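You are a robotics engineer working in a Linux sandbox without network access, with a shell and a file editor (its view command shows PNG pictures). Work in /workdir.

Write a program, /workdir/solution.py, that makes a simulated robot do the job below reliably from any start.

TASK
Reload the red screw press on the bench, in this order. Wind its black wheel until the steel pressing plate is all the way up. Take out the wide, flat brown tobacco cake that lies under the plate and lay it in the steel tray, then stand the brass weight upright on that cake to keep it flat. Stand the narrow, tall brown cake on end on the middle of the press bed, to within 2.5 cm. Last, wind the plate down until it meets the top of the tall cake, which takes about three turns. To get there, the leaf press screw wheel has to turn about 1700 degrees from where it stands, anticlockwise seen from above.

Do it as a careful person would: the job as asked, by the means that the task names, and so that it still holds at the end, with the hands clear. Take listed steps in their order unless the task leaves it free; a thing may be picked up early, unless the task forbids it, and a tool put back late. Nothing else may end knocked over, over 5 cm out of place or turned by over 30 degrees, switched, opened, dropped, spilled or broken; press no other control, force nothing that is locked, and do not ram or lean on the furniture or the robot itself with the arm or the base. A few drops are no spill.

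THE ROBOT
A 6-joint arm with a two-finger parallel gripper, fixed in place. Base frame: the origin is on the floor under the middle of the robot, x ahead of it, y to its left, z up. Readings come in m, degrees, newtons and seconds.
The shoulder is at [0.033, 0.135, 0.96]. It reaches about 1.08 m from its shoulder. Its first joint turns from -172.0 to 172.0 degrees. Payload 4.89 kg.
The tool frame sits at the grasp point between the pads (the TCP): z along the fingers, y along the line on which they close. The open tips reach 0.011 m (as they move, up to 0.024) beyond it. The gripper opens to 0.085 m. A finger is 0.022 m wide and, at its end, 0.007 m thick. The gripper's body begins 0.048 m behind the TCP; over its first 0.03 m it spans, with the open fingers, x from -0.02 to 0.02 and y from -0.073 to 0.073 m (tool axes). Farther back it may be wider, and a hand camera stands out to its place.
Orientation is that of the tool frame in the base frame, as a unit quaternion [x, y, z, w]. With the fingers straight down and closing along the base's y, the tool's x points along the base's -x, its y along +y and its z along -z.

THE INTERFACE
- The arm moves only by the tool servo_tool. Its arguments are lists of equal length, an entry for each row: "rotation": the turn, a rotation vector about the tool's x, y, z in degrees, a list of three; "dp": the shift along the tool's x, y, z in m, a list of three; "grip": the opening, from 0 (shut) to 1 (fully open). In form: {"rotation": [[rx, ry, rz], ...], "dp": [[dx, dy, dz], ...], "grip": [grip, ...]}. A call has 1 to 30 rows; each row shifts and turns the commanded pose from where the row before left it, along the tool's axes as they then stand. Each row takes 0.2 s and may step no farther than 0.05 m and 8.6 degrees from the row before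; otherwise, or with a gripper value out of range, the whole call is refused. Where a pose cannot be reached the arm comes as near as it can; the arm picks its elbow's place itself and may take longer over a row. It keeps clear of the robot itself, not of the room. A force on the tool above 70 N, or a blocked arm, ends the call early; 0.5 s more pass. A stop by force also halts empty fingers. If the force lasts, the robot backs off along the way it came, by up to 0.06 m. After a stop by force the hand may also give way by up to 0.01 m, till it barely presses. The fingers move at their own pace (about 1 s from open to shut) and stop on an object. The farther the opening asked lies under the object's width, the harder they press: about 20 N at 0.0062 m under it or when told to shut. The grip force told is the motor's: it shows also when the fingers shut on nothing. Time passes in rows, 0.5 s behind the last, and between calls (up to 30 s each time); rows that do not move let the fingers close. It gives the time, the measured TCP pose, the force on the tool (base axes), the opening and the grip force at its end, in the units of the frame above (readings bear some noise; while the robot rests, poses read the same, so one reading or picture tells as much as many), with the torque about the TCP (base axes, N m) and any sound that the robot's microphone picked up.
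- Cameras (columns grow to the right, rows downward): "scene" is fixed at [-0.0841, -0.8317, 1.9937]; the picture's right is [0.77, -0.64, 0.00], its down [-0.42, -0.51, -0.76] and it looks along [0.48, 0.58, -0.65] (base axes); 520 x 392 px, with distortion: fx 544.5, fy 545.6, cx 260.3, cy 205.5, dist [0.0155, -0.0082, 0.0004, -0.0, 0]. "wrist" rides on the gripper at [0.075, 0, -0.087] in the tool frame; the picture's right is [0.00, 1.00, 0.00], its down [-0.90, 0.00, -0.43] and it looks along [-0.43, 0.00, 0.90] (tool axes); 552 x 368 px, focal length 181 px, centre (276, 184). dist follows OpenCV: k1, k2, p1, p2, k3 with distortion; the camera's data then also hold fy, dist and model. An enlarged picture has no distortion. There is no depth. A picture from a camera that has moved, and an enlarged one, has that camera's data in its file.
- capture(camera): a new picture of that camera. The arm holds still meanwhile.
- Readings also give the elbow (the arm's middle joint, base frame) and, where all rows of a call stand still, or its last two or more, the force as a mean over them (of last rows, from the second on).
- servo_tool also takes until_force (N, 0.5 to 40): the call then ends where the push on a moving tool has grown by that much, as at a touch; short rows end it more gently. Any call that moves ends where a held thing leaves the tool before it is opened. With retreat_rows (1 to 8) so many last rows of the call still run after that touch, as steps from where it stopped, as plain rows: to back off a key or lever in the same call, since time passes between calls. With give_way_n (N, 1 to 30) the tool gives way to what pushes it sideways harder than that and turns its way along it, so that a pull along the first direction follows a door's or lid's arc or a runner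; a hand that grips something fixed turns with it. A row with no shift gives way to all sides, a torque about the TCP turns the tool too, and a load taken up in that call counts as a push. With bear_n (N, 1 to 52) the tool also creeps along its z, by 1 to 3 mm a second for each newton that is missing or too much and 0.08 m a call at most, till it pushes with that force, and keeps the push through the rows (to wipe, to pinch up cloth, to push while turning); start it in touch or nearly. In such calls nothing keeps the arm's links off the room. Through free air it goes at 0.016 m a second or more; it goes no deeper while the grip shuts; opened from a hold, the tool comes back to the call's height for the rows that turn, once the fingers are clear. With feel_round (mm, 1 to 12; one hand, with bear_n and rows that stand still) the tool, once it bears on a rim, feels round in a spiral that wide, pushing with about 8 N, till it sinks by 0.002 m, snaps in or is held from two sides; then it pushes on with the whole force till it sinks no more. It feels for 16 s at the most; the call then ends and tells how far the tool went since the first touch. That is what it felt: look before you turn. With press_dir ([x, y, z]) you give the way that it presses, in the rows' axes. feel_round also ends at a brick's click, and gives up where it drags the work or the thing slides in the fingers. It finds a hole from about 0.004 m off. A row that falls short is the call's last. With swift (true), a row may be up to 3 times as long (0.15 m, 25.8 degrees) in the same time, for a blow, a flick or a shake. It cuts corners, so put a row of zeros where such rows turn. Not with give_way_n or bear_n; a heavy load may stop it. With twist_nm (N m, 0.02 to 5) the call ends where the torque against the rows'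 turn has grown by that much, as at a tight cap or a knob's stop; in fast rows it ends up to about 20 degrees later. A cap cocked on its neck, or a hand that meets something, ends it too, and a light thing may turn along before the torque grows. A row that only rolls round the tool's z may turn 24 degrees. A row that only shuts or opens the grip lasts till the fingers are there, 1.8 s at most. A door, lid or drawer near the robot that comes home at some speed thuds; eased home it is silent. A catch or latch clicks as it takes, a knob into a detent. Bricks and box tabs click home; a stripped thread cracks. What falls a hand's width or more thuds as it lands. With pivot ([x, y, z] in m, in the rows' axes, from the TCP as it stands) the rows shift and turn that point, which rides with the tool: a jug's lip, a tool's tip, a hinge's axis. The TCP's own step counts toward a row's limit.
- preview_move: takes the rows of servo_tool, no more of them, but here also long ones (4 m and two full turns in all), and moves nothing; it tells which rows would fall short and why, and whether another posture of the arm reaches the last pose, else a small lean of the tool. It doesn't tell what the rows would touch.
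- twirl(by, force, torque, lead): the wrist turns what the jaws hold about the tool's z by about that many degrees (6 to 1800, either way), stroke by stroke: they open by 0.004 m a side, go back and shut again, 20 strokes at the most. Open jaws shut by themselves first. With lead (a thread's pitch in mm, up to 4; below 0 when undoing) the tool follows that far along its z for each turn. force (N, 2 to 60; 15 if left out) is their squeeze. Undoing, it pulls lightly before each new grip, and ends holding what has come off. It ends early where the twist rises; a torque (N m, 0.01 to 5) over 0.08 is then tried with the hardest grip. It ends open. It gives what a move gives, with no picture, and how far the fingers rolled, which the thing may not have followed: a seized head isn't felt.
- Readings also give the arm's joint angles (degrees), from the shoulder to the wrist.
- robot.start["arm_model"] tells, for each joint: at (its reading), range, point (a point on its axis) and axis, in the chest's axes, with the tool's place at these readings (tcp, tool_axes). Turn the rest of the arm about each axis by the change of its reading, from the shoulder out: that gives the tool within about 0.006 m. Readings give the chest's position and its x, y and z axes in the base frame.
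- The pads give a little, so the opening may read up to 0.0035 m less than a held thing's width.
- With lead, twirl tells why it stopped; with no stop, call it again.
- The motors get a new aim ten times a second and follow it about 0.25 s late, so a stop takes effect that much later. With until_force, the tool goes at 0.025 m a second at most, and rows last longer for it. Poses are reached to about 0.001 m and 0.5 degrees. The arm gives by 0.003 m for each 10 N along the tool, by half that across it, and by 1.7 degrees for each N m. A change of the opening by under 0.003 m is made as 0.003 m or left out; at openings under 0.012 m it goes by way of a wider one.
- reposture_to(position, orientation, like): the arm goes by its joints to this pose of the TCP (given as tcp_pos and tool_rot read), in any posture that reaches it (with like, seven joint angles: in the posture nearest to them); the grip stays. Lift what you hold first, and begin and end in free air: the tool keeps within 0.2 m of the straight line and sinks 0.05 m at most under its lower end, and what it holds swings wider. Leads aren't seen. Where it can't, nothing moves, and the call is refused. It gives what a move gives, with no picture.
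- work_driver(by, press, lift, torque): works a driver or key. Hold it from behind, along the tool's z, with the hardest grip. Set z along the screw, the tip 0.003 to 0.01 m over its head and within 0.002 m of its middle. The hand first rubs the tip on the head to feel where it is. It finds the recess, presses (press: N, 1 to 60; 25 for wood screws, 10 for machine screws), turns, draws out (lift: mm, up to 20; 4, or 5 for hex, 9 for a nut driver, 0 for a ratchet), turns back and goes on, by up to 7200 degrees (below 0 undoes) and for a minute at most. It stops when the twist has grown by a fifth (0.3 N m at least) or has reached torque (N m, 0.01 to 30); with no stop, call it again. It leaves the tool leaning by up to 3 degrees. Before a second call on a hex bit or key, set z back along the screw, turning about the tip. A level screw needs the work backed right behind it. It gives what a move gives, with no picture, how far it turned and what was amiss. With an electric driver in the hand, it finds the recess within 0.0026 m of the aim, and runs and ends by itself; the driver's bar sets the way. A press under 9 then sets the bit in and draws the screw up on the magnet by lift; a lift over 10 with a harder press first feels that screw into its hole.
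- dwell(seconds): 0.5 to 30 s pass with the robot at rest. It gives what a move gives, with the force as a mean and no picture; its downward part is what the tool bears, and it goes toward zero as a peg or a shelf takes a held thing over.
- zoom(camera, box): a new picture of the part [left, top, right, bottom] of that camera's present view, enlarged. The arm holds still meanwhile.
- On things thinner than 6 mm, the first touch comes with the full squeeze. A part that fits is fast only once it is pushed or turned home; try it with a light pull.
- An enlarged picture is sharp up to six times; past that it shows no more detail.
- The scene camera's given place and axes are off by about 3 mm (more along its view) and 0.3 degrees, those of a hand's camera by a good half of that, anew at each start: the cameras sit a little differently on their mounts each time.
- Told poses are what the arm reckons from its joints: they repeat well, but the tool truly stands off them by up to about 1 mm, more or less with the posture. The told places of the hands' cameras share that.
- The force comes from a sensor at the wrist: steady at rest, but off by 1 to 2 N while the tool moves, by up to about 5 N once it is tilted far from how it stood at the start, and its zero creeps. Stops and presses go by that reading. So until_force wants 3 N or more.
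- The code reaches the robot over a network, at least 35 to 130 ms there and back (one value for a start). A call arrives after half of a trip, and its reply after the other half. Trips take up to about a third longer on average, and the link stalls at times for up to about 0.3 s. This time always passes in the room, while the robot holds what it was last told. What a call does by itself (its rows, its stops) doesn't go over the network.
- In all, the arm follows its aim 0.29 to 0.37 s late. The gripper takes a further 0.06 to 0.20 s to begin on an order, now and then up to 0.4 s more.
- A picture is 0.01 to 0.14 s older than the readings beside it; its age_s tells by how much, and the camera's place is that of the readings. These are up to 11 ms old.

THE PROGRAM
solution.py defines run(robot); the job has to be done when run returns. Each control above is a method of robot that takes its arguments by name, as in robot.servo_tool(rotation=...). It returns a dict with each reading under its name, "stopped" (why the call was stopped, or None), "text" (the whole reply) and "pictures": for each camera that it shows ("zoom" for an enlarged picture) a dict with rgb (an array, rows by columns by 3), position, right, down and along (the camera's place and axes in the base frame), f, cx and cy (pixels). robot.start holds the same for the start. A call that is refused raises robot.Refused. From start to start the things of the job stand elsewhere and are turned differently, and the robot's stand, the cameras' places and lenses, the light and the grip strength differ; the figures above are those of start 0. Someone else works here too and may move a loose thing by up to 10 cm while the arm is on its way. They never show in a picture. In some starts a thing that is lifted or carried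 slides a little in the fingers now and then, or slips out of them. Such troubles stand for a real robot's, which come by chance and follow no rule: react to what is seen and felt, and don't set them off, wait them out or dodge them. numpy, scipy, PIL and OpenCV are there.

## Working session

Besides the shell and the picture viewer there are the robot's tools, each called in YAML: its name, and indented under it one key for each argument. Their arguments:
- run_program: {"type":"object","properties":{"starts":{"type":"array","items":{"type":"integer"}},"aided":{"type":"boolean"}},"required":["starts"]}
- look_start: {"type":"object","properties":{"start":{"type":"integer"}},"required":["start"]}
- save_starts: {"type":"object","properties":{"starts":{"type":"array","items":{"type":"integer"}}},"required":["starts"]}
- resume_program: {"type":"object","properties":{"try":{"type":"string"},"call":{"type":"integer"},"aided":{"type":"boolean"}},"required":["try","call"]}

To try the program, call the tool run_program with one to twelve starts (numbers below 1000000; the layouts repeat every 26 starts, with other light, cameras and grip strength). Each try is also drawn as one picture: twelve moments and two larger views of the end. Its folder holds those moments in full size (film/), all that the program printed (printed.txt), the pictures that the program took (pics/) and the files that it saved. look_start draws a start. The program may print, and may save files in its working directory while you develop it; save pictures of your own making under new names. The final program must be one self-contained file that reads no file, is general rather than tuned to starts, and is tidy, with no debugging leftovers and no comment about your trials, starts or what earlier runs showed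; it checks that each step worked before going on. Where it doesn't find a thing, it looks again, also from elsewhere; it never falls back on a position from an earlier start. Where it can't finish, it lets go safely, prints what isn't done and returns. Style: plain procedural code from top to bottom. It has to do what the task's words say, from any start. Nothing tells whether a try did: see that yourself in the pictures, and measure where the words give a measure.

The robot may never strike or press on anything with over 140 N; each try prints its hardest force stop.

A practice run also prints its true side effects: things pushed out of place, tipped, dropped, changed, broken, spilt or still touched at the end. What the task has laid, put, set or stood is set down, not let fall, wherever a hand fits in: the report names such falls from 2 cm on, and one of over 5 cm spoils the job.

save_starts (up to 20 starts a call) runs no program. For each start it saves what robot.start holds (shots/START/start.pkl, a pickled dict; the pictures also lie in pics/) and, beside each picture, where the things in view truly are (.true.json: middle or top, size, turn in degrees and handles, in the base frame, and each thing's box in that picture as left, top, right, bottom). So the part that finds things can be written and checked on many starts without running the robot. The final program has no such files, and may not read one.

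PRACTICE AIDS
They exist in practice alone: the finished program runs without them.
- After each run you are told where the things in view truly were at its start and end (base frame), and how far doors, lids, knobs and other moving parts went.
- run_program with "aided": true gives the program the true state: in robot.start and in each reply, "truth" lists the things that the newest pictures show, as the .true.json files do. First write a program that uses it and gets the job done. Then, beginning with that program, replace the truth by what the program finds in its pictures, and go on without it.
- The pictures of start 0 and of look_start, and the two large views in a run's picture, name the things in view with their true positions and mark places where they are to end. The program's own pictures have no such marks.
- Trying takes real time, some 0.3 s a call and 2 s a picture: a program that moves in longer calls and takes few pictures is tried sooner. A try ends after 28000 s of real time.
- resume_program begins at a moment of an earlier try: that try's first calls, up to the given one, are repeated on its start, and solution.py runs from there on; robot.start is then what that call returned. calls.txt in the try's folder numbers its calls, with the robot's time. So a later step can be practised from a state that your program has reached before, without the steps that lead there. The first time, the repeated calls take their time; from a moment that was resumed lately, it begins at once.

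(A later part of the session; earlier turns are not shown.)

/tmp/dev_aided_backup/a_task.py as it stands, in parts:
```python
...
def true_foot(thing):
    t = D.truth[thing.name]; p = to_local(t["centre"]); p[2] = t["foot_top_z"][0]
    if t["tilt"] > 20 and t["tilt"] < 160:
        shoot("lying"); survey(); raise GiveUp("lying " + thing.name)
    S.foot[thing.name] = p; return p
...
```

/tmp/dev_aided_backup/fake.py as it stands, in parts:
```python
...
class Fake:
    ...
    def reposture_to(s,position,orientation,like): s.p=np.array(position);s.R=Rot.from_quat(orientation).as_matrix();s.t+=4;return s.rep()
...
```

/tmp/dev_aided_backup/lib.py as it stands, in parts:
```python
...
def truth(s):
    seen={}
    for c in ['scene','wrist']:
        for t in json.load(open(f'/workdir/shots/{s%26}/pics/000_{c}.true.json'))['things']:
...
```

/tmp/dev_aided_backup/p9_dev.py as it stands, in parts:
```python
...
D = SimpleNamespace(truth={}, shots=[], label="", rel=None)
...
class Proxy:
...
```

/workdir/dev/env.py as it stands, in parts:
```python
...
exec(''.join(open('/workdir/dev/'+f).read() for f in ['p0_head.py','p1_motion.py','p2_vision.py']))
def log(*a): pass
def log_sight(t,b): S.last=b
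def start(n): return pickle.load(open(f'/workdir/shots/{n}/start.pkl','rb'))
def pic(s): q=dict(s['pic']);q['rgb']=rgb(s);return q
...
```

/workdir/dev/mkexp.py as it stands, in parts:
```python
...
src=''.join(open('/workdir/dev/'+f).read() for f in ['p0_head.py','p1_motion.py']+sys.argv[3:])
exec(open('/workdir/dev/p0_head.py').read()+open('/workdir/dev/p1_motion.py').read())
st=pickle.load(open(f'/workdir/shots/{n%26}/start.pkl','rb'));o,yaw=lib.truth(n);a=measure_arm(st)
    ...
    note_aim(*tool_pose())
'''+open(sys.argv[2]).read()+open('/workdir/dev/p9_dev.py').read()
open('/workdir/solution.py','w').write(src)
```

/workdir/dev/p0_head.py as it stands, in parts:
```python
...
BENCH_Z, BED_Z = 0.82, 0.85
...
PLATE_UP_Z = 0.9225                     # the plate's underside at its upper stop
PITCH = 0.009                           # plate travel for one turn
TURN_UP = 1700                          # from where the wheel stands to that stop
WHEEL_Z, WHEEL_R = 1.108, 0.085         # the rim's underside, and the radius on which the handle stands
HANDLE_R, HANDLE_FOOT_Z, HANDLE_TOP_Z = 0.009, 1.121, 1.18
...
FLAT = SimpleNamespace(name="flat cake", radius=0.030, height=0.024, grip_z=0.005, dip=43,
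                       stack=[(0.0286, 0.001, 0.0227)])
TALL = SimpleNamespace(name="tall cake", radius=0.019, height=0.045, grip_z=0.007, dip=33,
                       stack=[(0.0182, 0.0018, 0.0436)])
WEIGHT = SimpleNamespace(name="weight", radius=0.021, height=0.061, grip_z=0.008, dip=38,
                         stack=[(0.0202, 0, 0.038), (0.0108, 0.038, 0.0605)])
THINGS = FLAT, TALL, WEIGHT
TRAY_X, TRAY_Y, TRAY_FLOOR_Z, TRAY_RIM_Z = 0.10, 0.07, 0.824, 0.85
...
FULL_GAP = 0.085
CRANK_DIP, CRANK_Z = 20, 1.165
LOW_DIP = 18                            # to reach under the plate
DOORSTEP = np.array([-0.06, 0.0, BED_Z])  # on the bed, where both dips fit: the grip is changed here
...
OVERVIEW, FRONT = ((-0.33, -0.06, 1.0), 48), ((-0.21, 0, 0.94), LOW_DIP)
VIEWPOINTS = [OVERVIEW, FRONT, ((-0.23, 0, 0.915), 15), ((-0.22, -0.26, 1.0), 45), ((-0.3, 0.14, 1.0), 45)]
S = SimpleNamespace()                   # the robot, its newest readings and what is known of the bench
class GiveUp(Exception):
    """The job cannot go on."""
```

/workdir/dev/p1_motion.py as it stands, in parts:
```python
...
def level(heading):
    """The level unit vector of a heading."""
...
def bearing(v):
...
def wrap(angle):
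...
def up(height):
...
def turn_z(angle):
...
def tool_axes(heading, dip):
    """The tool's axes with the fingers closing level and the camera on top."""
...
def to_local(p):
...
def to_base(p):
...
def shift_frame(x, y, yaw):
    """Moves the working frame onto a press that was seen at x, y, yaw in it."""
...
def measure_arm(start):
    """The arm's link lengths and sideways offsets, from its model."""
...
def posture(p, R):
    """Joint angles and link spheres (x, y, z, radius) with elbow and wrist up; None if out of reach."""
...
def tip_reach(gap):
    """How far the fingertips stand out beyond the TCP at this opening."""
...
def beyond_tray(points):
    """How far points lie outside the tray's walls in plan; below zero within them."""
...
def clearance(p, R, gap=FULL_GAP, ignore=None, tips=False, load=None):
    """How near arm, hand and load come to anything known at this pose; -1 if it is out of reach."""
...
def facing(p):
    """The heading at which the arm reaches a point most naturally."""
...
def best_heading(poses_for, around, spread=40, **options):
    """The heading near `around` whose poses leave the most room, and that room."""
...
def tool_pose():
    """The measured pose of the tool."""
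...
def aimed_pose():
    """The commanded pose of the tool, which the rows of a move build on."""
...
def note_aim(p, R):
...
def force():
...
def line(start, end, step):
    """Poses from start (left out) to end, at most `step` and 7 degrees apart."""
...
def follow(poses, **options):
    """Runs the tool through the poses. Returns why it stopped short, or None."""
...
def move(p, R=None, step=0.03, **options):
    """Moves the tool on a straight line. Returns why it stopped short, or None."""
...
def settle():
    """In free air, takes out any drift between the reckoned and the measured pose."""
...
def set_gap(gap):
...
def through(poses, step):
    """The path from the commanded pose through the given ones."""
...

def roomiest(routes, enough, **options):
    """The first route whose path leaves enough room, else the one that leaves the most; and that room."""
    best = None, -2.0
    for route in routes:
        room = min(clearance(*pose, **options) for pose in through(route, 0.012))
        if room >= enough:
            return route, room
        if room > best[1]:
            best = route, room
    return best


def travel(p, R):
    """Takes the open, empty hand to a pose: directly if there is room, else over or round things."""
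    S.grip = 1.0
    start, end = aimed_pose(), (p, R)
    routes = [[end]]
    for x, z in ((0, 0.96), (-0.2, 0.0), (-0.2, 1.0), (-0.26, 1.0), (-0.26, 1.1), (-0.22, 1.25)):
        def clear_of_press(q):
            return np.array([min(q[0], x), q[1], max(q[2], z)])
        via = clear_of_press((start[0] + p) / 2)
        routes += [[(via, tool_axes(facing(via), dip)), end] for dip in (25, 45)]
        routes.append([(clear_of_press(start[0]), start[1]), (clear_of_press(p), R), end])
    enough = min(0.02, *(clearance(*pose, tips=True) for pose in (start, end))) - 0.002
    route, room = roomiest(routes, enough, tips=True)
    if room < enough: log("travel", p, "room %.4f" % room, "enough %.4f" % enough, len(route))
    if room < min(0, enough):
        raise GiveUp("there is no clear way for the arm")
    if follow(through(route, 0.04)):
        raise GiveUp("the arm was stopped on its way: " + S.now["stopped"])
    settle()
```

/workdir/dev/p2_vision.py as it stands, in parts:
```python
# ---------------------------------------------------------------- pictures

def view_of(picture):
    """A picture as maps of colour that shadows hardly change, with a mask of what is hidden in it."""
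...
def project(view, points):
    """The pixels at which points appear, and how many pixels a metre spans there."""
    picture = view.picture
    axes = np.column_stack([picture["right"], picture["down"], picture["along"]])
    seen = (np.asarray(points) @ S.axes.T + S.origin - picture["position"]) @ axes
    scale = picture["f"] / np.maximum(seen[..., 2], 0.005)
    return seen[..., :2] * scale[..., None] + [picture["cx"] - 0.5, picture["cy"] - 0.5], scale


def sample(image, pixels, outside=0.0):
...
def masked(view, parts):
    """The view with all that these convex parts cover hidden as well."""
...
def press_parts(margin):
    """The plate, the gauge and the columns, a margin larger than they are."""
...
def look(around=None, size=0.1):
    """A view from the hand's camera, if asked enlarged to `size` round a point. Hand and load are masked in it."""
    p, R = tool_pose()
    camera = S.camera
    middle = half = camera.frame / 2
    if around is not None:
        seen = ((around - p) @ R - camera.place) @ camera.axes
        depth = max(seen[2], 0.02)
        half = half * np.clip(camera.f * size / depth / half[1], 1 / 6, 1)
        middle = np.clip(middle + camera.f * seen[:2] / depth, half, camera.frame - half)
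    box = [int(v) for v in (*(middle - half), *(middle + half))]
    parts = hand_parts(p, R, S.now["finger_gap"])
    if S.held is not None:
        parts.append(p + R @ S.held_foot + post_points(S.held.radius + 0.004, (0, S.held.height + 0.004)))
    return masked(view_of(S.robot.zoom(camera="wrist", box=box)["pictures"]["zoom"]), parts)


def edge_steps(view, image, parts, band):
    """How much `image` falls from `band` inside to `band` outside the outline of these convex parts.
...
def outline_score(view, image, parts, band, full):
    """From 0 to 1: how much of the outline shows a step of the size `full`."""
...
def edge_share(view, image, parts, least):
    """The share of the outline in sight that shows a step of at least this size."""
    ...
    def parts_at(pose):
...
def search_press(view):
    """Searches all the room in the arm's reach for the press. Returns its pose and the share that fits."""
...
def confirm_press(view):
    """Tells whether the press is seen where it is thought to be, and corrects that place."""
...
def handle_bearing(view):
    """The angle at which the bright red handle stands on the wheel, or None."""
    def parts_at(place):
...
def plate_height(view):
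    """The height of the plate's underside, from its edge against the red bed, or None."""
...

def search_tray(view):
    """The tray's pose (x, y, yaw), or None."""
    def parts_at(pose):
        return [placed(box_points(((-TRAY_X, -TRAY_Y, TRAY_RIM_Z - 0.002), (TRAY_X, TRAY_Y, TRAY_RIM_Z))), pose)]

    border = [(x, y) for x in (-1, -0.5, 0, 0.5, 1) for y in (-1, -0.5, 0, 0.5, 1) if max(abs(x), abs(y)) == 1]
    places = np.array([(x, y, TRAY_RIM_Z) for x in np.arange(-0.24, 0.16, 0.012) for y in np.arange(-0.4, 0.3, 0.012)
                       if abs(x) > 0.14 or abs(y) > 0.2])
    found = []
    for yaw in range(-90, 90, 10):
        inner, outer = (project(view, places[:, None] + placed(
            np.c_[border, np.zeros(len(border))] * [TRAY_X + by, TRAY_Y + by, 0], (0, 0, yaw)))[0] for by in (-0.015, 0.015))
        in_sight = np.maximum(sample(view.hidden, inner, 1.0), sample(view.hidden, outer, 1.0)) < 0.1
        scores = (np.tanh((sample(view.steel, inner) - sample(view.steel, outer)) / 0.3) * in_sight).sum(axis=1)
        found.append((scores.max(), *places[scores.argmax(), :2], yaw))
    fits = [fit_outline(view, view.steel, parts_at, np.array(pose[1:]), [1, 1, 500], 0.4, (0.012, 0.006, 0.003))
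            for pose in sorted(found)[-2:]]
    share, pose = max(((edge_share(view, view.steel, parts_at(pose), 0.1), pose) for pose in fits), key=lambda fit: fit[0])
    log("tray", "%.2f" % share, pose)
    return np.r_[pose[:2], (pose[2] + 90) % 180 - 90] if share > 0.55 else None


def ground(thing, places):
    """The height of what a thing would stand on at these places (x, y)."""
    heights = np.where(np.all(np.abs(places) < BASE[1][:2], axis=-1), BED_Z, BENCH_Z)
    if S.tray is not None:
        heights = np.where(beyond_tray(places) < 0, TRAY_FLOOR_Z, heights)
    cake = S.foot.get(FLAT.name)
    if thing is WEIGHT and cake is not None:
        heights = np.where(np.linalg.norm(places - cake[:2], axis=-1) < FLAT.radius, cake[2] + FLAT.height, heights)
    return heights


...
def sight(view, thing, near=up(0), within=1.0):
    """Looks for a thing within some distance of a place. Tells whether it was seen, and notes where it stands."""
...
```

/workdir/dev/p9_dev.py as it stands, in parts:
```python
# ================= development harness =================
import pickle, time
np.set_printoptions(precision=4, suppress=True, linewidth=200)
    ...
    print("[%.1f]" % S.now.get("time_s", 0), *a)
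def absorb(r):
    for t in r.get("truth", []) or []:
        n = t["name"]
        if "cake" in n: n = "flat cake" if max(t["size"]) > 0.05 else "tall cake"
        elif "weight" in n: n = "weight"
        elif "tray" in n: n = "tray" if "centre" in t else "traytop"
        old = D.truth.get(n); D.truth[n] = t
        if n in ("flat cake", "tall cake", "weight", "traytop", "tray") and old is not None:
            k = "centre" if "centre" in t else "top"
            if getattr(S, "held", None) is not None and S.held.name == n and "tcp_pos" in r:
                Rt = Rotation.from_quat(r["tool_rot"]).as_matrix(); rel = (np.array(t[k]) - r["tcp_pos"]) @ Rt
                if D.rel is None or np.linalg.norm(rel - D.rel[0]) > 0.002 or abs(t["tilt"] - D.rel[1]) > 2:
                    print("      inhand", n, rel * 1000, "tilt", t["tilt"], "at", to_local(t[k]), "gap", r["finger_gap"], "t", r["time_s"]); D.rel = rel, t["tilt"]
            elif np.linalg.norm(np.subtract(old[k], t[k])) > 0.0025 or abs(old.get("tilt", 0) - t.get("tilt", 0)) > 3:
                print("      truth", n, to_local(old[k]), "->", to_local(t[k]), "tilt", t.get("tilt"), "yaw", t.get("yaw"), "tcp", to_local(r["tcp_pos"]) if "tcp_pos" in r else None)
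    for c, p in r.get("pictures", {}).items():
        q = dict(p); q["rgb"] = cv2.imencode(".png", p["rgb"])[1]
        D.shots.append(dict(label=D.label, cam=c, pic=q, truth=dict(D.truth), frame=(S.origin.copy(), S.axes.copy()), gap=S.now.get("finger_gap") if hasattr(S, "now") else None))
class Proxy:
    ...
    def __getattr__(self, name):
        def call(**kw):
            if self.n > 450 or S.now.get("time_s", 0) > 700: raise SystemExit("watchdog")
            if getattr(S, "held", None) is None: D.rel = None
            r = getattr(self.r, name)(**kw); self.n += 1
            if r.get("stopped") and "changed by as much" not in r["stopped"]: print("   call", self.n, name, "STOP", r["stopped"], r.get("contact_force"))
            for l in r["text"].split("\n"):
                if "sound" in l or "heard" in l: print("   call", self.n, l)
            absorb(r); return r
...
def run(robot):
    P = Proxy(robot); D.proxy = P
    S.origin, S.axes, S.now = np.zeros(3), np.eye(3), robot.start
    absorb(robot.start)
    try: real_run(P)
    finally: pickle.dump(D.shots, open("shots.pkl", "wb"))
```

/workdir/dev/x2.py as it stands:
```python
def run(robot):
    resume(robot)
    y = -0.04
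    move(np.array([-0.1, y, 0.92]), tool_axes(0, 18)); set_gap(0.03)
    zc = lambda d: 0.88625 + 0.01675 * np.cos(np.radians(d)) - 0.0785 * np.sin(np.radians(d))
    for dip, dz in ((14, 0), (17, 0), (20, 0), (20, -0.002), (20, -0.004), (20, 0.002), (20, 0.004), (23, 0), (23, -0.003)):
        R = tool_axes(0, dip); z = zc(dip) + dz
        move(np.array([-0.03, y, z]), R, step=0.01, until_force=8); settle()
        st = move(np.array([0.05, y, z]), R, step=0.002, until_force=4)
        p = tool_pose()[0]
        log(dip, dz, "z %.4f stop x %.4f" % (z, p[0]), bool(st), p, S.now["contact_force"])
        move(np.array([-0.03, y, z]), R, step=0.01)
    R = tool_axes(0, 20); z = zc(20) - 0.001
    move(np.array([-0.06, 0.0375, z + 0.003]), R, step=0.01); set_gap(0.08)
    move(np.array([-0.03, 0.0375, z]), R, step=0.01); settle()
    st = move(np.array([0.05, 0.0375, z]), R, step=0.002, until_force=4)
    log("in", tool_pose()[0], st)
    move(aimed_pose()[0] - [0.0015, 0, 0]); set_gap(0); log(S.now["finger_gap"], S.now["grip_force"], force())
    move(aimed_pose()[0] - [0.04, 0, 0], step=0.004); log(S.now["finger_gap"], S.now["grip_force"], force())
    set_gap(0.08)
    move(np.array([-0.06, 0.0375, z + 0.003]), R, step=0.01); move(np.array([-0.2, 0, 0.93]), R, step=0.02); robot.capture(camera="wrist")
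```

```bash
cd /workdir; cat > dev/p3_task.py <<'E'


# ---------------------------------------------------------------- finding things

def look_from(viewpoint):
    """Takes the hand to a viewpoint. Tells whether there was room for it."""
    p, dip = np.array(viewpoint[0]), viewpoint[1]
    heading, room = best_heading(lambda h: [(p, tool_axes(h, dip))], 0, tips=True)
    if room > 0.003:
        travel(p, tool_axes(heading, dip))
    return room > 0.003


def survey(viewpoint):
    """Looks over the bench from a viewpoint and notes what stands where. Returns the things that were seen."""
    if not look_from(viewpoint):
        return []
    view = look()
    if S.bench_yellow is None:
        bench = np.array([(x, y, BENCH_Z) for x in np.arange(-0.2, -0.11, 0.01) for y in np.arange(-0.2, 0.2, 0.02)])
        S.bench_yellow = np.median(sample(view.yellow, project(view, bench)[0]))
    sight_tray(view)
    return [thing for thing in THINGS if sight(view, thing)]


def look_at(thing, within):
    """Looks closely for a thing round the place where it was last known to be."""
    foot = S.foot[thing.name]
    return sight(look(foot + up(thing.height / 2), within + 0.03), thing, foot, within)


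def find(thing):
    """Where a thing stands now: seen from where the hand is, or else from one viewpoint after another."""
    close = thing.name in S.foot and np.linalg.norm(S.foot[thing.name] - aimed_pose()[0]) < 0.23
    if close and look_at(thing, 0.11):
        return S.foot[thing.name]
    for viewpoint in VIEWPOINTS * 2:
        if thing in survey(viewpoint):
            return S.foot[thing.name]
    raise GiveUp(f"the {thing.name} is not to be seen")


def find_tray():
    for viewpoint in VIEWPOINTS * 2:
        if S.tray is None:
            survey(viewpoint)
    if S.tray is None:
        raise GiveUp("the tray is not to be seen")


def measure_plate():
    """The height of the plate's underside, seen from the front."""
    for viewpoint in (FRONT, OVERVIEW, FRONT):
        if look_from(viewpoint):
            view = look(up(0.88), 0.13)
            height = plate_height(view)
            log_plate(height)
            if height is not None:
                S.plate_z = height
                if confirm_press(view):
                    return plate_height(view) or height
    raise GiveUp("the plate is not to be seen")


def find_press():
    """Finds the press in the room, brings the arm round to face it and fixes the working frame on it."""
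    pictures = S.robot.start["pictures"]
    sightings = [search_press(view_of(pictures[name])) for name in ("scene", "wrist")]
    p, R = aimed_pose()
    for roll in (50, -50):
        if max(share for _, share in sightings) < 0.5:
            move(p, turn_z(roll) @ R)
            sightings.append(search_press(look()))
            move(p, R)
    log("sightings", sightings)
    pose, share = max(sightings, key=lambda sighting: sighting[1])
    if share < 0.2:
        raise GiveUp("the press is not to be seen")
    shift_frame(*pose)
    heading = facing(up(1))
    p, R = to_local(S.arm.root) + 0.46 * level(heading) + up(0.33), tool_axes(heading, 20)
    S.now = S.robot.reposture_to(position=to_base(p).tolist(), like=posture(p, R)[0].tolist(),
                                 orientation=Rotation.from_matrix(S.axes @ R).as_quat().tolist())
    if S.now["stopped"]:
        raise GiveUp("the arm was stopped on its way: " + S.now["stopped"])
    note_aim(p, R)
    settle()
    for dip, aside in ((20, 0), (30, 15), (30, -15)):
        move(aimed_pose()[0], tool_axes(facing(up(1)) + aside, dip))
        pose, share = search_press(look())
        log("lookout", pose, share)
        if share > 0.4:
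            shift_frame(*pose)
            if confirm_press(look(up(0.98), 0.22)):
                return
    raise GiveUp("the press is not where it seemed to be")


# ---------------------------------------------------------------- handling the loose things

def grasp_pose(thing, foot, heading, dip, rise=0.0):
    """The pose in which the pads hold an upright thing by its sides: low down, or by `rise` higher."""
    drop = tip_reach(2 * thing.radius) * np.sin(np.radians(dip)) + 0.011 * np.cos(np.radians(dip))
    return foot + up(drop + thing.grip_z + rise) - 0.006 * level(heading), tool_axes(heading, dip)


def holding_pose(foot, heading):
    """The pose in which the held thing stands on `foot`."""
    R = aimed_pose()[1]
    R = turn_z(heading - bearing(R[:, 2])) @ R
    return foot - R @ S.held_foot, R


def backed(pose, distance):
    """The pose drawn back along the fingers, on a way that curves a little upward."""
    return pose[0] - distance * pose[1][:, 2] + up(2.2 * distance ** 2), pose[1]


def heading_at(thing, foot, pose_for, gap):
    """The best heading for taking or leaving a thing at a place, and the room that the hand has there."""
    around = 0 if on_bed(foot) and foot[0] > DOORSTEP[0] + 0.012 else facing(foot)
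    return best_heading(lambda h: [backed(pose_for(h), d) for d in (0, 0.02, 0.04, 0.065, 0.09)], around,
                        ignore=thing, gap=gap)


def plan_grasp(thing, goal, dips):
    """A grasp that has room both where the thing stands and at its goal, or None."""
    foot, best = S.foot[thing.name], (0.002, None)
    for rise, dip in [(rise, dip) for rise in (0, 0.012)[:1 + (thing is not FLAT)] for dip in dips]:
        heading, room = heading_at(thing, foot, lambda h: grasp_pose(thing, foot, h, dip, rise), FULL_GAP)
        if room > best[0]:
            room = min(room, heading_at(thing, goal, lambda h: grasp_pose(thing, goal, h, dip, rise), loose_gap(thing))[1])
        if room > best[0]:
            best = room, grasp_pose(thing, foot, heading, dip, rise)
            log("plan", thing.name, foot, "heading %.0f dip %d rise %.3f room %.4f" % (heading, dip, rise, room))
        if best[0] > 0.005:
            break
    return best[1]


def loose_gap(thing):
    return 2 * thing.radius + 0.016


def holding(thing):
    return abs(S.now["finger_gap"] - (2 * thing.radius - 0.001)) < 0.005


def pick(thing, grasp):
    """Grips a thing, looking on the way whether it is still in its place. Tells whether it is in the hand."""
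    planned, R = S.foot[thing.name], grasp[1]
    travel(*backed(grasp, 0.09))
    for distance in (0.05, 0):
        if not look_at(thing, 0.025) or np.linalg.norm(S.foot[thing.name] - planned) > 0.007:
            break
        p = grasp[0] + S.foot[thing.name] - planned
        options = dict(step=0.02) if distance else dict(step=0.005, until_force=6)
        if move(*backed((p, R), distance), **options) and np.linalg.norm(aimed_pose()[0] - p) > 0.007:
            break
    else:
        set_gap(0)
        log("gap", S.now["finger_gap"], S.now["grip_force"], force())
        if holding(thing):
            S.held, S.held_foot = thing, (S.foot.pop(thing.name) - aimed_pose()[0]) @ R
            return True
        set_gap(FULL_GAP)
    move(*backed(grasp, 0.09))
    return False


def carry(thing, route):
    """Moves the held thing along a route. Tells whether it is still in the hand."""
    stopped = follow(through(route, 0.015))
    if stopped or not holding(thing): log("carry", S.now["finger_gap"], force(), stopped)
    return not stopped and holding(thing)


def carry_over(thing, goal, heading):
    """Carries the held thing to a place over `goal`, as low as the things on the way allow."""
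    (p, R), end = aimed_pose(), holding_pose(goal, heading)
    routes = []
    for height in (0.863, 0.88, 0.9):
        z = height + end[0][2] - goal[2]
        first, last = np.r_[p[:2], z], np.r_[end[0][:2], z]
        routes.append([(first, R), (last, end[1])])
        for x in (-0.12, -0.16):
            routes.append([(first, R), (np.r_[min(x, first[0]), first[1:]], R),
                           (np.r_[min(x, last[0]), last[1:]], end[1]), (last, end[1])])
    route, room = roomiest(routes, 0.006, skip=1, gap=2 * thing.radius, load=thing)
    log("carry_over", len(route), route[0][0][2], "%.4f" % room)
    if room < 0.001:
        raise GiveUp(f"there is no clear way for the {thing.name}")
    return carry(thing, route)


def set_down():
    """Lowers the held thing until it stands on what is under it."""
    p, R = aimed_pose()
    foot = p + R @ S.held_foot
    expected = p[2] - foot[2] + ground(S.held, foot[:2])
    for _ in range(4):
        z = aimed_pose()[0][2]
        if z > expected + 0.012:
            touched = move(np.r_[p[:2], expected + 0.01], step=0.003, until_force=4)
        else:
            touched = move(np.r_[p[:2], min(z, expected) - 0.012], step=0.0012, until_force=3)
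        reached = aimed_pose()[0][2]
        log("lower %.4f" % (reached - expected), bool(touched), force(), S.now["finger_gap"])
        if touched and (reached < expected + 0.003 or reached > z - 0.002) or not holding(S.held):
            return


def let_go():
    """Opens the fingers and draws the hand clear."""
    thing, (p, R) = S.held, aimed_pose()
    foot = p + R @ S.held_foot
    S.held, S.foot[thing.name] = None, np.r_[foot[:2], ground(thing, foot[:2])]
    gap = loose_gap(thing)
    set_gap(gap)
    steeper = R @ Rotation.from_euler("y", -20, degrees=True).as_matrix()
    routes = [[backed((p, axes), 0.035), backed((p, axes), 0.09)] for axes in (R, steeper)]
    route, _ = roomiest(routes, min(0.01, clearance(p, R, gap, thing) - 0.001), gap=gap, ignore=thing)
    follow(through(route, 0.015))
    set_gap(FULL_GAP)
    settle()


def goal_heading(thing, goal):
    heading, room = heading_at(thing, goal, lambda h: holding_pose(goal, h), loose_gap(thing))
    if room < 0:
        raise GiveUp(f"there is no room to set the {thing.name} down")
    return heading


def shuttle(thing, goal):
    """Moves a cake along the bed, under the plate, with the hand nearly level. Tells whether it was in reach."""
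    grasp = plan_grasp(thing, goal, [LOW_DIP])
    if grasp is not None and pick(thing, grasp):
        lifted = aimed_pose()[0] + up(0.005), grasp[1]
        if carry(thing, [lifted, holding_pose(goal + up(0.005), goal_heading(thing, goal))]):
            set_down()
        let_go()
    return grasp is not None


def transfer(thing, goal, goal_anew=None):
    """Takes a thing from open ground to `goal`, which `goal_anew` finds again from close by."""
    grasp = plan_grasp(thing, goal, [thing.dip + more for more in (0, 8, -6, 16, 24)])
    if grasp is None:
        raise GiveUp(f"there is no room for the hand at the {thing.name}")
    if not pick(thing, grasp):
        return
    heading, kept = goal_heading(thing, goal), True
    if goal_anew is not None:
        kept = carry_over(thing, goal - 0.075 * level(heading), heading)
        goal = goal_anew() if kept else None
    if goal is not None and carry_over(thing, goal, goal_heading(thing, goal)) or goal is None and kept:
        set_down()
    let_go()


def drag_forward():
    """Draws the flat cake forward with the shut fingertips on its top, where it lies too deep to be gripped."""
    def pose(place, dip, over):
        R = tool_axes(0, dip)
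        return place + up(FLAT.height + over) - R @ [-0.011, 0, tip_reach(0)], R

    look_from(FRONT)
    if not look_at(FLAT, 0.02):
        return
    foot = S.foot[FLAT.name]
    start = foot - [FLAT.radius - 0.009, 0, 0]
    end = np.r_[-0.035, np.clip(foot[1], -0.03, 0.03), BED_Z]
    travel(*pose(np.r_[-0.1, start[1:]], 12, 0.012))
    set_gap(0)
    move(*pose(np.r_[-0.06, start[1:]], 8.5, 0.0035), step=0.01, until_force=8)
    settle()
    st = move(*pose(start, 8.5, 0.0035), step=0.003, until_force=8)
    log("drag in", tool_pose()[0], bool(st), force(), foot)
    start = np.r_[(aimed_pose()[0] - pose(up(0), 8.5, 0)[0])[:2], BED_Z]
    follow(line(aimed_pose(), pose(start, 11.5, -0.002), 0.001))
    log("drag press", tool_pose()[0], force())
    move(*pose(end, 11.5, -0.002), step=0.003)
    log("drag end", tool_pose()[0], force())
    follow(through([pose(end, 11.5, 0.005), pose(np.r_[-0.1, end[1:]], 12, 0.012)], 0.01))
    S.foot[FLAT.name] = foot + end - start
    look_from(FRONT)


def tray_spot():
    """The place for the flat cake: on the tray's middle line, toward its nearer end."""
    return np.r_[S.tray[:2], TRAY_FLOOR_Z] - 0.02 * level(S.tray[2])


def on_bed(foot):
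    return abs(foot[2] - BED_Z) < 0.001


def unload_flat_cake():
    def tray_spot_anew():
        return tray_spot() if sight_tray(look(tray_spot(), 0.2)) else None

    for _ in range(14):
        foot = find(FLAT)
        if beyond_tray(foot) < 0.007 - FLAT.radius:
            return
        if not on_bed(foot) or foot[0] < DOORSTEP[0] + 0.012:
            transfer(FLAT, tray_spot(), tray_spot_anew)
        elif not shuttle(FLAT, DOORSTEP):
            drag_forward()
    raise GiveUp("the flat cake could not be brought into the tray")


def cake_top():
    return S.foot[FLAT.name] + up(FLAT.height)


def place_weight():
    def cake_top_anew():
        return cake_top() if look_at(FLAT, 0.11) else None

    for _ in range(12):
        if np.linalg.norm(find(WEIGHT) - cake_top()) < 0.012:
            return
        transfer(WEIGHT, cake_top(), cake_top_anew)
    raise GiveUp("the weight could not be stood on the flat cake")


def load_tall_cake():
    for _ in range(14):
        foot = find(TALL)
        if np.linalg.norm(foot - up(BED_Z)) < 0.012:
            return
        if not on_bed(foot):
            transfer(TALL, DOORSTEP)
        elif not shuttle(TALL, up(BED_Z)):
            break
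    raise GiveUp("the tall cake could not be stood on the middle of the bed")


# ---------------------------------------------------------------- winding

def find_handle():
    """The angle at which the handle stands."""
    for aside, height in ((0, 1.25), (20, 1.22), (-20, 1.28)):
        heading = facing(up(1)) + aside
        travel(up(height) - 0.2 * level(heading), tool_axes(heading, CRANK_DIP))
        angle = handle_bearing(look(up(1.14), 0.12))
        log_handle(angle)
        if angle is not None:
            return angle
    raise GiveUp("the wheel's handle is not to be seen")


def crank(way, free_turn, most_turn):
    """Cranks the wheel (way 1: anticlockwise), slowly after `free_turn`. Tells whether it came to resist."""
    first = angle = find_handle()
    heading, middle = facing(up(1)), up(CRANK_Z)
    R = tool_axes(heading, CRANK_DIP)

    def turn(by, step, **options):
        nonlocal angle
        angles = np.linspace(angle, angle + way * by, int(np.ceil(by / step)) + 1)[1:]
        stopped = follow([(middle + WHEEL_R * level(a), R) for a in angles], **options)
        angle += way * ((way * (bearing(aimed_pose()[0] - middle) - angle) + 10) % 360 - 10 if stopped else by)
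        F = force() - unloaded
        log("turn %.1f wheel %s Ft %.1f Fr %.1f" % (way * (angle - first), wheel_now(), -way * F @ level(angle + 90), F @ level(angle)), bool(stopped), S.now["finger_gap"], (middle * 1000)[:2].round(1))
        return stopped

    move(middle + WHEEL_R * level(angle) - 0.06 * R[:, 2], R)
    settle()
    unloaded = force()
    if not move(middle + WHEEL_R * level(angle), step=0.012, until_force=10):
        set_gap(0)
    blocked = False
    for _ in range(60):
        turned = way * (angle - first)
        if blocked or turned >= most_turn or abs(S.now["finger_gap"] - 2 * HANDLE_R) > 0.004:
            break
        if turned < free_turn - 1:
            if turn(min(300, 80 + turned, free_turn - turned), 12):
                free_turn = 0
            # A push along the spoke means that the hand's circle is off the wheel's: the circle yields to it.
            middle += 0.00012 * ((force() - unloaded) @ level(angle)) * level(angle)
        elif turn(45, 3, until_force=14):
            for _ in range(3):
                turn(1.5, 1.5)
                blocked = -way * (force() - unloaded) @ level(angle + 90) > 11
                if blocked:
                    break
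    set_gap(0.05)
    p = aimed_pose()[0]
    move(p - (0.15 + p @ level(heading)) * level(heading) + up(0.02))
    settle()
    log("released", wheel_now())
    return blocked


def wind_plate(target):
    """Winds the plate to the height at which it meets resistance, and checks by sight that it is there."""
    height = measure_plate()
    way = 1 if target > height - 0.004 and target >= PLATE_UP_Z else -1
    for _ in range(3):
        turn = way * (target - height) / PITCH * 360
        blocked = crank(way, turn - 130, turn + 200)
        S.plate_z = target
        height = measure_plate()
        if blocked and abs(height - target) < 0.004:
            S.plate_z = target
            return
        if blocked or way * (height - target) > 0.004:
            break
    raise GiveUp(f"the plate stands {abs(height - target) * 1000:.0f} mm from where it should stop")


# ---------------------------------------------------------------- the job

def raise_plate():
    find_press()
    find_tray()
    wind_plate(PLATE_UP_Z)


def lower_plate():
    for _ in range(3):
        look_from(FRONT)
        if look_at(TALL, 0.02) and np.linalg.norm(S.foot[TALL.name] - up(BED_Z)) < 0.018:
            return wind_plate(BED_Z + TALL.height)
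        load_tall_cake()
    raise GiveUp("the tall cake is not under the plate")


def check_tray():
    """Looks at the tray once more and, if need be, puts cake and weight right."""
    survey(OVERVIEW)
    unload_flat_cake()
    place_weight()


def release():
    """Sets down whatever is in the hand, or else just opens it."""
    if S.held is None:
        set_gap(FULL_GAP)
    else:
        set_down()
        let_go()


def begin(robot):
    S.robot, S.now, S.origin, S.axes = robot, robot.start, np.zeros(3), np.eye(3)
    S.grip, S.held, S.tray, S.foot, S.bench_yellow = 1.0, None, None, {}, None
    S.plate_z = PLATE_UP_Z - PITCH * TURN_UP / 360
    S.arm = measure_arm(robot.start)
    p, R = tool_pose()
    note_aim(p, R)
    wrist = robot.start["pictures"]["wrist"]
    S.camera = SimpleNamespace(place=(wrist["position"] - p) @ R, f=wrist["f"], frame=np.array(wrist["rgb"].shape[1::-1]),
                               axes=R.T @ np.column_stack([wrist["right"], wrist["down"], wrist["along"]]))


def run(robot):
    begin(robot)
    steps = [("wind the plate up", raise_plate), ("lay the flat cake in the tray", unload_flat_cake),
             ("stand the weight on it", place_weight), ("stand the tall cake on the bed", load_tall_cake),
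             ("wind the plate down", lower_plate), ("check the tray", check_tray)]
    for k, (_, step) in enumerate(steps):
        try:
            log("STEP", _)
            step()
        except (GiveUp, robot.Refused) as reason:
            print(f"Stopped: {reason}. Not done: {', '.join(name for name, _ in steps[k:])}.")
            try:
                release()
            except robot.Refused as refusal:
                print(f"The hand could not let go: {refusal}")
            return
    print("The press is reloaded.")
E
python3 - <<'E'
m=open('/workdir/dev/p1_motion.py').read()
m=m.replace('''def roomiest(routes, enough, **options):
    """The first route whose path leaves enough room, else the one that leaves the most; and that room."""
    best = None, -2.0
    for route in routes:
        room = min(clearance(*pose, **options) for pose in through(route, 0.012))
''','''def roomiest(routes, enough, skip=0, **options):
    """The first route that leaves enough room after `skip` legs, else the one that leaves the most; and that room."""
    best = None, -2.0
    for route in routes:
        stops = ([aimed_pose()] + route)[skip:]
        room = min(clearance(*pose, **options) for a, b in zip(stops, stops[1:]) for pose in line(a, b, 0.012))
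''')
open('/workdir/dev/p1_motion.py','w').write(m)
v=open('/workdir/dev/p2_vision.py').read()
v=v.replace('''def search_tray(view):
    """The tray's pose (x, y, yaw), or None."""
''','''def sight_tray(view):
    """Looks for the tray. Tells whether it was seen, and notes its pose (x, y, yaw)."""
    view = masked(view, press_parts(0.004))

''')
a=v.index('    share, pose = max(((edge_share(view, view.steel');b=v.index('def ground')
v=v[:a]+'''    pose = max(fits, key=lambda fit: outline_score(view, view.steel, parts_at(fit), 0.003, 0.4))
    steps, in_sight = edge_steps(view, view.steel, parts_at(pose), 0.0035)
    seen = in_sight > 0.55 and np.mean(steps > 0.1) > 0.65
    log_tray(pose, in_sight, np.mean(steps > 0.1) if in_sight else 0, seen)
    if seen:
        S.tray = np.r_[pose[:2], (pose[2] + 90) % 180 - 90]
    return seen


'''+v[b:]
open('/workdir/dev/p2_vision.py','w').write(v)
d=open('/workdir/dev/p9_dev.py').read()
d=d.replace('''def absorb(r):''','''def true_foot(name):
    t = D.truth.get(name)
    if t is None: return None
    p = to_local(t["centre"]); p[2] = t["foot_top_z"][0]; return p
def log_sight(thing, best):
    t = true_foot(thing.name)
    if best[1] is None: log("  miss", thing.name, "" if t is None else t.round(3))
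    else: log("  seen", thing.name, best[1].round(3), np.round(best[2:], 2), "" if t is None else "err %s%s" % (((best[1] - t) * 1000).round(1), " BAD" * bool(np.linalg.norm(best[1] - t) > 0.009)))
def wheel_now(): return D.truth.get("leaf press screw wheel", {}).get("now")
def log_plate(h): log("  plate", h, "" if wheel_now() is None or h is None else "err %.1f" % (1000 * (h - PLATE_UP_Z + wheel_now() / 360 * PITCH)))
def log_handle(a): log("  handle", a, "" if wheel_now() is None or a is None else "err %.1f" % wrap(a - 1710 + wheel_now()))
def log_tray(pose, vis, share, seen): log("  tray", pose.round(3), "%.2f %.2f" % (vis, share), seen)
def absorb(r):''')
d=d.replace('''D.shots.append(dict(label=D.label,''','''D.shots.append(dict(label="%.1f" % r.get("time_s", 0), state={k: copy.deepcopy(v) for k, v in vars(S).items() if k not in ("robot", "now")}, tool=(r.get("tcp_pos"), r.get("tool_rot")), call=getattr(getattr(D, "proxy", None), "n", 0),''')
d=d.replace('import pickle, time','import pickle, time, copy').replace('self.n > 450 or S.now.get("time_s", 0) > 700','self.n > 700 or S.now.get("time_s", 0) > 1200')
d=d.replace('''    P = Proxy(robot); D.proxy = P
''','''    P = Proxy(robot); D.proxy = P
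    import builtins
    out = open("log.txt", "w")
    def to_file(*a):
        builtins.print(*a, file=out, flush=True); s = " ".join(map(str, a))
        if any(k in s for k in ("Stopped", "reloaded", "could not")): builtins.print(s, "t", S.now.get("time_s"), "calls", P.n)
    globals()["print"] = to_file
''')
open('/workdir/dev/p9_dev.py','w').write(d)
open('/workdir/dev/build.sh','w').write('cd /workdir; cat dev/p0_head.py dev/p1_motion.py dev/p2_vision.py dev/p3_task.py dev/p9_dev.py > solution.py; python3 -m pyflakes solution.py 2>/dev/null || python3 -m py_compile solution.py\n')
e=open('/workdir/dev/env.py').read()
e=e.replace("def log(*a): pass\n","def log(*a): pass\nlog_tray=log_plate=log_handle=log\n")
open('/workdir/dev/env.py','w').write(e)
E
sh dev/build.sh; cat > /tmp/t3.py <<'E'
exec(open('/workdir/dev/env.py').read())
for n in range(46):
    st=start(n);S.origin,S.axes,S.plate_z=np.zeros(3),np.eye(3),0.88;S.arm=measure_arm(st);o,yaw=lib.truth(n);print(n,end=' ')
    for c in ('scene','wrist'):
        t=time.time();v=view_of(st['pictures'][c]);pose,sh=search_press(v)
        print(c,((pose[:2]-o)*1000).round(0),round(wrap(pose[2]-yaw),1),'%.2f'%sh,end=' | ')
    print('%.1fs'%(time.time()-t))
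E
python3 /tmp/t3.py
```

```text
0 scene [1. 6.] 0.2 0.71 | wrist [-6.  5.] -0.2 0.43 | 2.0s
1 scene [13.  2.] 0.9 0.61 | wrist [0. 2.] 0.0 0.38 | 0.9s
2 scene [-2. -3.] -0.1 0.72 | wrist [-1.  3.] -0.1 0.54 | 0.9s
3 scene [ 18. -11.] 0.1 0.77 | wrist [-1.  1.] 0.0 0.47 | 0.9s
4 scene [7. 7.] -0.5 0.80 | wrist [ 1. -1.] -0.4 0.62 | 0.9s
5 scene [4. 4.] 0.0 0.70 | wrist [-1. -4.] -0.3 0.70 | 0.9s
6 scene [4. 1.] -0.5 0.84 | wrist [3. 2.] -0.1 0.61 | 0.9s
7 scene [2. 3.] 0.4 0.43 | wrist [0. 1.] 0.1 0.66 | 0.9s
8 scene [-8. -3.] -0.9 0.73 | wrist [391.  89.] -2.0 0.35 | 0.9s
9 scene [ 1. -4.] -0.1 0.77 | wrist [-1.  4.] 0.7 0.51 | 0.9s
10 scene [2. 9.] 0.1 0.74 | wrist [-1.  5.] 0.2 0.66 | 0.9s
11 scene [-8. -4.] 0.4 0.34 | wrist [-3.  2.] 0.2 0.53 | 0.9s
12 scene [1. 2.] -0.6 0.73 | wrist [-1.  3.] 0.1 0.59 | 0.9s
13 scene [1. 1.] -0.0 0.84 | wrist [-1.  5.] -0.7 0.48 | 0.9s
14 scene [ 1. 14.] -0.1 0.79 | wrist [-2.  3.] 0.0 0.45 | 0.9s
15 scene [ -8. -14.] -0.0 0.71 | wrist [-1.  3.] -0.1 0.78 | 0.9s
16 scene [  4. -15.] 1.1 0.78 | wrist [ 1. -5.] 0.1 0.64 | 0.9s
17 scene [-4.  3.] -0.1 0.73 | wrist [ 0. -2.] -1.2 0.57 | 1.2s
18 scene [ 7. -3.] 1.6 0.79 | wrist [-6. -3.] -0.4 0.30 | 0.9s
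19 scene [-26. -11.] -0.3 0.50 | wrist [-3. -0.] 0.3 0.72 | 0.9s
20 scene [ 8. -5.] -0.4 0.77 | wrist [-1. -2.] -0.2 0.55 | 0.9s
21 scene [-3.  4.] -0.4 0.73 | wrist [-2.  1.] -0.1 0.55 | 0.9s
22 scene [-2. -6.] -0.2 0.74 | wrist [-0.  3.] 0.2 0.55 | 0.9s
23 scene [ 3. 12.] 1.7 0.77 | wrist [-3. -1.] 0.4 0.67 | 1.0s
24 scene [-3.  2.] 0.3 0.68 | wrist [0. 3.] 0.8 0.49 | 0.9s
25 scene [-2.  1.] -0.3 0.73 | wrist [-2. -4.] -0.2 0.70 | 0.9s
26 scene [ 3. -2.] -0.1 0.71 | wrist [-2.  1.] -0.4 0.66 | 0.9s
27 scene [-15.   8.] 1.2 0.73 | wrist [-2.  2.] -0.9 0.52 | 0.9s
28 scene [-8. -0.] -0.4 0.80 | wrist [-3. -1.] 0.1 0.62 | 0.9s
29 scene [ -6. -18.] 0.0 0.80 | wrist [-0. -0.] 0.1 0.52 | 0.9s
30 scene [ 5. -2.] 0.0 0.71 | wrist [0. 2.] -0.3 0.52 | 0.9s
31 scene [ 5. -1.] -0.1 0.68 | wrist [-2. -4.] 0.2 0.45 | 1.1s
32 scene [ 2. -1.] -0.7 0.73 | wrist [-1.  2.] 0.2 0.59 | 1.5s
33 scene [2. 0.] 0.5 0.78 | wrist [-1. -0.] -0.1 0.52 | 0.9s
34 scene [0. 3.] -0.5 0.75 | wrist [ 2. -2.] -0.3 0.69 | 0.9s
35 scene [-14.   3.] 0.3 0.71 | wrist [0. 1.] -0.2 0.53 | 0.9s
36 scene [3. 6.] -0.3 0.73 | wrist [0. 3.] 0.8 0.48 | 0.9s
37 scene [-3. -8.] -0.3 0.66 | wrist [ 2. -1.] -0.1 0.58 | 1.0s
38 scene [-8.  9.] -0.3 0.68 | wrist [-1. -0.] -0.1 0.54 | 1.1s
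39 scene [  4. -20.] -0.2 0.72 | wrist [-3.  1.] 1.1 0.66 | 1.0s
40 scene [-4. -7.] 0.4 0.70 | wrist [-0. -0.] -0.4 0.54 | 1.0s
41 scene [-9. -4.] 0.0 0.79 | wrist [-4. -5.] -0.4 0.60 | 1.0s
42 scene [-2. -3.] -1.8 0.65 | wrist [1. 0.] 0.3 0.58 | 0.9s
43 scene [-40.  -6.] 2.1 0.59 | wrist [-0.  0.] -0.4 0.69 | 0.9s
44 scene [-3.  4.] 0.0 0.78 | wrist [-5.  0.] 0.2 0.46 | 0.9s
45 scene [3. 3.] -0.6 0.67 | wrist [-2. -3.] -0.6 0.71 | 1.0s
```

run_program:
  starts: [0,2,22,1]
  aided: true

```text
start 0: the program ran to its end; ended at 296 s after 170 calls; force stops 0; side effects: none; picture: runs/014_start0/film.png
truly, at the start (base frame, m): leaf press screw wheel middle [0.789, -0.118, 1.119], turned to 1700.0 degrees (shut 0.0, open 2240.0); parts tray top [0.75, -0.39, 0.824], turned 180.0 degrees; test weight middle [0.55, -0.25, 0.851], turned 90.0 degrees; pressed tobacco cake middle [0.56, -0.1, 0.842], turned 90.0 degrees; leaf drying cabinet vent damper middle [0.647, 0.32, 1.43], turned to -0.0 degrees (shut 0.0, open 90.0); leaf drying cabinet door middle [0.59, 0.418, 1.152], turned to 0.0 degrees (shut 0.0, open 110.0)
truly, at the end (base frame, m): leaf press screw wheel middle [0.778, -0.129, 1.119], turned to 1093.8 degrees (shut 0.0, open 2240.0); pressed tobacco cake middle [0.731, -0.391, 0.836], turned 36.0 degrees; parts tray top [0.75, -0.39, 0.824], turned 180.0 degrees; test weight middle [0.728, -0.394, 0.879], turned 85.0 degrees; pressed tobacco cake middle [0.782, -0.123, 0.872], turned 100.0 degrees; leaf press platen middle [0.78, -0.12, 0.912], slid to 0.0273 (shut 0.0, open 0.056); gloves drawer middle [0.645, -0.2, 0.701], slid to 0.0 (shut 0.0, open 0.348); tied leaf stack middle [0.54, 0.12, 0.832], turned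 -96.0 degrees; parts tray middle [0.75, -0.39, 0.835], turned 180.0 degrees
truly, parts that move: leaf press screw wheel turns from 0 (shut) to 2240 (open) degrees: 1700 at the start, 0 to 1701.7 on the way, 1093.8 at the end; leaf drying cabinet vent damper turns from 0 (shut) to 90 (open) degrees: -0 at the start, -0 to -0 on the way, -0 at the end; leaf drying cabinet door turns from 0 (shut) to 110 (open) degrees: 0 at the start, 0 to 0 on the way, 0 at the end; leaf press needle turns from 0 (shut) to 180 (open) degrees: -0 at the start, -0 to -0 on the way, -0 at the end; leaf press platen slides from 0 (shut) to 56 (open) mm: 42.5 at the start, 0 to 42.5 on the way, 27.3 at the end; gloves drawer slides from 0 (shut) to 348 (open) mm: 0 at the start, 0 to 0 on the way, 0 at the end; leaf conditioner door turns from 0 (shut) to 110 (open) degrees: 0 at the start, 0 to 0 on the way, 0 at the end; tags drawer slides from 0 (shut) to 348 (open) mm: 0 at the start, 0 to 0 on the way, 0 at the end
The press is reloaded. t 295.8 calls 170

start 2: the program ran to its end; ended at 325 s after 196 calls; force stops 0; side effects: none; picture: runs/014_start2/film.png
truly, at the start (base frame, m): leaf press screw wheel middle [0.686, -0.359, 1.119], turned to 1700.0 degrees (shut 0.0, open 2240.0); parts tray top [0.467, -0.523, 0.824], turned 135.0 degrees; test weight middle [0.424, -0.283, 0.851], turned 45.0 degrees; pressed tobacco cake middle [0.537, -0.184, 0.842], turned 45.0 degrees
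truly, at the end (base frame, m): leaf press screw wheel middle [0.671, -0.358, 1.119], turned to 1094.6 degrees (shut 0.0, open 2240.0); pressed tobacco cake middle [0.454, -0.509, 0.836], turned 54.0 degrees; parts tray top [0.467, -0.523, 0.824], turned 135.0 degrees; test weight middle [0.453, -0.507, 0.879], turned 19.0 degrees; pressed tobacco cake middle [0.68, -0.355, 0.872], turned 17.0 degrees; leaf press platen middle [0.679, -0.354, 0.912], slid to 0.0274 (shut 0.0, open 0.056); tied leaf stack middle [0.679, -0.014, 0.832], turned -141.0 degrees; gloves drawer middle [0.527, -0.315, 0.701], slid to 0.0 (shut 0.0, open 0.348); parts tray middle [0.467, -0.523, 0.835], turned 135.0 degrees
truly, parts that move: leaf press screw wheel turns from 0 (shut) to 2240 (open) degrees: 1700 at the start, -0 to 1700 on the way, 1094.6 at the end; leaf press needle turns from 0 (shut) to 180 (open) degrees: -0 at the start, -0 to -0 on the way, -0 at the end; leaf press platen slides from 0 (shut) to 56 (open) mm: 42.5 at the start, 0 to 42.5 on the way, 27.4 at the end; gloves drawer slides from 0 (shut) to 348 (open) mm: 0 at the start, 0 to 0 on the way, 0 at the end; leaf conditioner door turns from 0 (shut) to 110 (open) degrees: 0 at the start, 0 to 0 on the way, 0 at the end; tags drawer slides from 0 (shut) to 348 (open) mm: 0 at the start, 0 to 0 on the way, 0 at the end
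The press is reloaded. t 324.8 calls 196

start 22: the program ran to its end; ended at 148 s after 78 calls; force stops 0; side effects: none; picture: runs/014_start22/film.png
truly, at the start (base frame, m): leaf press screw wheel middle [0.686, -0.288, 1.119], turned to 1700.0 degrees (shut 0.0, open 2240.0); parts tray top [0.467, -0.453, 0.824], turned 135.0 degrees; test weight middle [0.424, -0.212, 0.851], turned 45.0 degrees; pressed tobacco cake middle [0.537, -0.113, 0.842], turned 45.0 degrees; leaf conditioner door middle [0.119, -0.573, 0.993], turned to 0.0 degrees (shut 0.0, open 110.0)
truly, at the end (base frame, m): leaf press screw wheel middle [0.672, -0.289, 1.119], turned to 0.0 degrees (shut 0.0, open 2240.0); pressed tobacco cake middle [0.452, -0.44, 0.836], turned 53.0 degrees; parts tray top [0.467, -0.453, 0.824], turned 135.0 degrees; test weight middle [0.424, -0.212, 0.851], turned 45.0 degrees; pressed tobacco cake middle [0.537, -0.113, 0.842], turned 45.0 degrees; leaf press bed top [0.679, -0.283, 0.85], turned -135.0 degrees; leaf press platen middle [0.679, -0.283, 0.94], slid to 0.0 (shut 0.0, open 0.056); gloves drawer middle [0.527, -0.244, 0.701], slid to 0.0 (shut 0.0, open 0.348); tied leaf stack middle [0.679, 0.057, 0.832], turned -141.0 degrees; parts tray middle [0.467, -0.453, 0.835], turned 135.0 degrees
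truly, parts that move: leaf press screw wheel turns from 0 (shut) to 2240 (open) degrees: 1700 at the start, -0 to 1701 on the way, 0 at the end; leaf conditioner door turns from 0 (shut) to 110 (open) degrees: 0 at the start, 0 to 0 on the way, 0 at the end; leaf press needle turns from 0 (shut) to 180 (open) degrees: -0 at the start, -0 to -0 on the way, -0 at the end; leaf press platen slides from 0 (shut) to 56 (open) mm: 42.5 at the start, 0 to 42.5 on the way, 0 at the end; gloves drawer slides from 0 (shut) to 348 (open) mm: 0 at the start, 0 to 0 on the way, 0 at the end; tags drawer slides from 0 (shut) to 348 (open) mm: 0 at the start, 0 to 0 on the way, 0 at the end
Stopped: there is no clear way for the arm. Not done: stand the weight on it, stand the tall cake on the bed, wind the plate down, check the tray. t 145.8 calls 77

start 1: the program ran to its end; ended at 281 s after 173 calls; force stops 0; side effects: none; picture: runs/014_start1/film.png
truly, at the start (base frame, m): leaf press screw wheel middle [0.839, 0.232, 1.119], turned to 1700.0 degrees (shut 0.0, open 2240.0); parts tray top [0.8, -0.04, 0.824], turned -180.0 degrees; test weight middle [0.6, 0.1, 0.851], turned 90.0 degrees; pressed tobacco cake middle [0.61, 0.25, 0.842], turned 90.0 degrees
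truly, at the end (base frame, m): leaf press screw wheel middle [0.828, 0.221, 1.119], turned to 1094.8 degrees (shut 0.0, open 2240.0); pressed tobacco cake middle [0.782, -0.041, 0.836], turned 93.0 degrees; parts tray top [0.8, -0.04, 0.824], turned -180.0 degrees; test weight middle [0.78, -0.041, 0.879], turned 61.0 degrees; pressed tobacco cake middle [0.831, 0.23, 0.872], turned 61.0 degrees; leaf press platen middle [0.83, 0.23, 0.912], slid to 0.0274 (shut 0.0, open 0.056); tied leaf stack middle [0.59, 0.47, 0.832], turned -96.0 degrees; gloves drawer middle [0.695, 0.15, 0.701], slid to 0.0 (shut 0.0, open 0.348); parts tray middle [0.8, -0.04, 0.835], turned -180.0 degrees
truly, parts that move: leaf press screw wheel turns from 0 (shut) to 2240 (open) degrees: 1700 at the start, -0 to 1701.2 on the way, 1094.8 at the end; leaf press needle turns from 0 (shut) to 180 (open) degrees: -0 at the start, -0 to -0 on the way, -0 at the end; leaf press platen slides from 0 (shut) to 56 (open) mm: 42.5 at the start, 0 to 42.5 on the way, 27.4 at the end; gloves drawer slides from 0 (shut) to 348 (open) mm: 0 at the start, 0 to 0 on the way, 0 at the end; leaf conditioner door turns from 0 (shut) to 110 (open) degrees: 0 at the start, 0 to 0 on the way, 0 at the end; tags drawer slides from 0 (shut) to 348 (open) mm: 0 at the start, 0 to 0 on the way, 0 at the end
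The press is reloaded. t 281.1 calls 173
```

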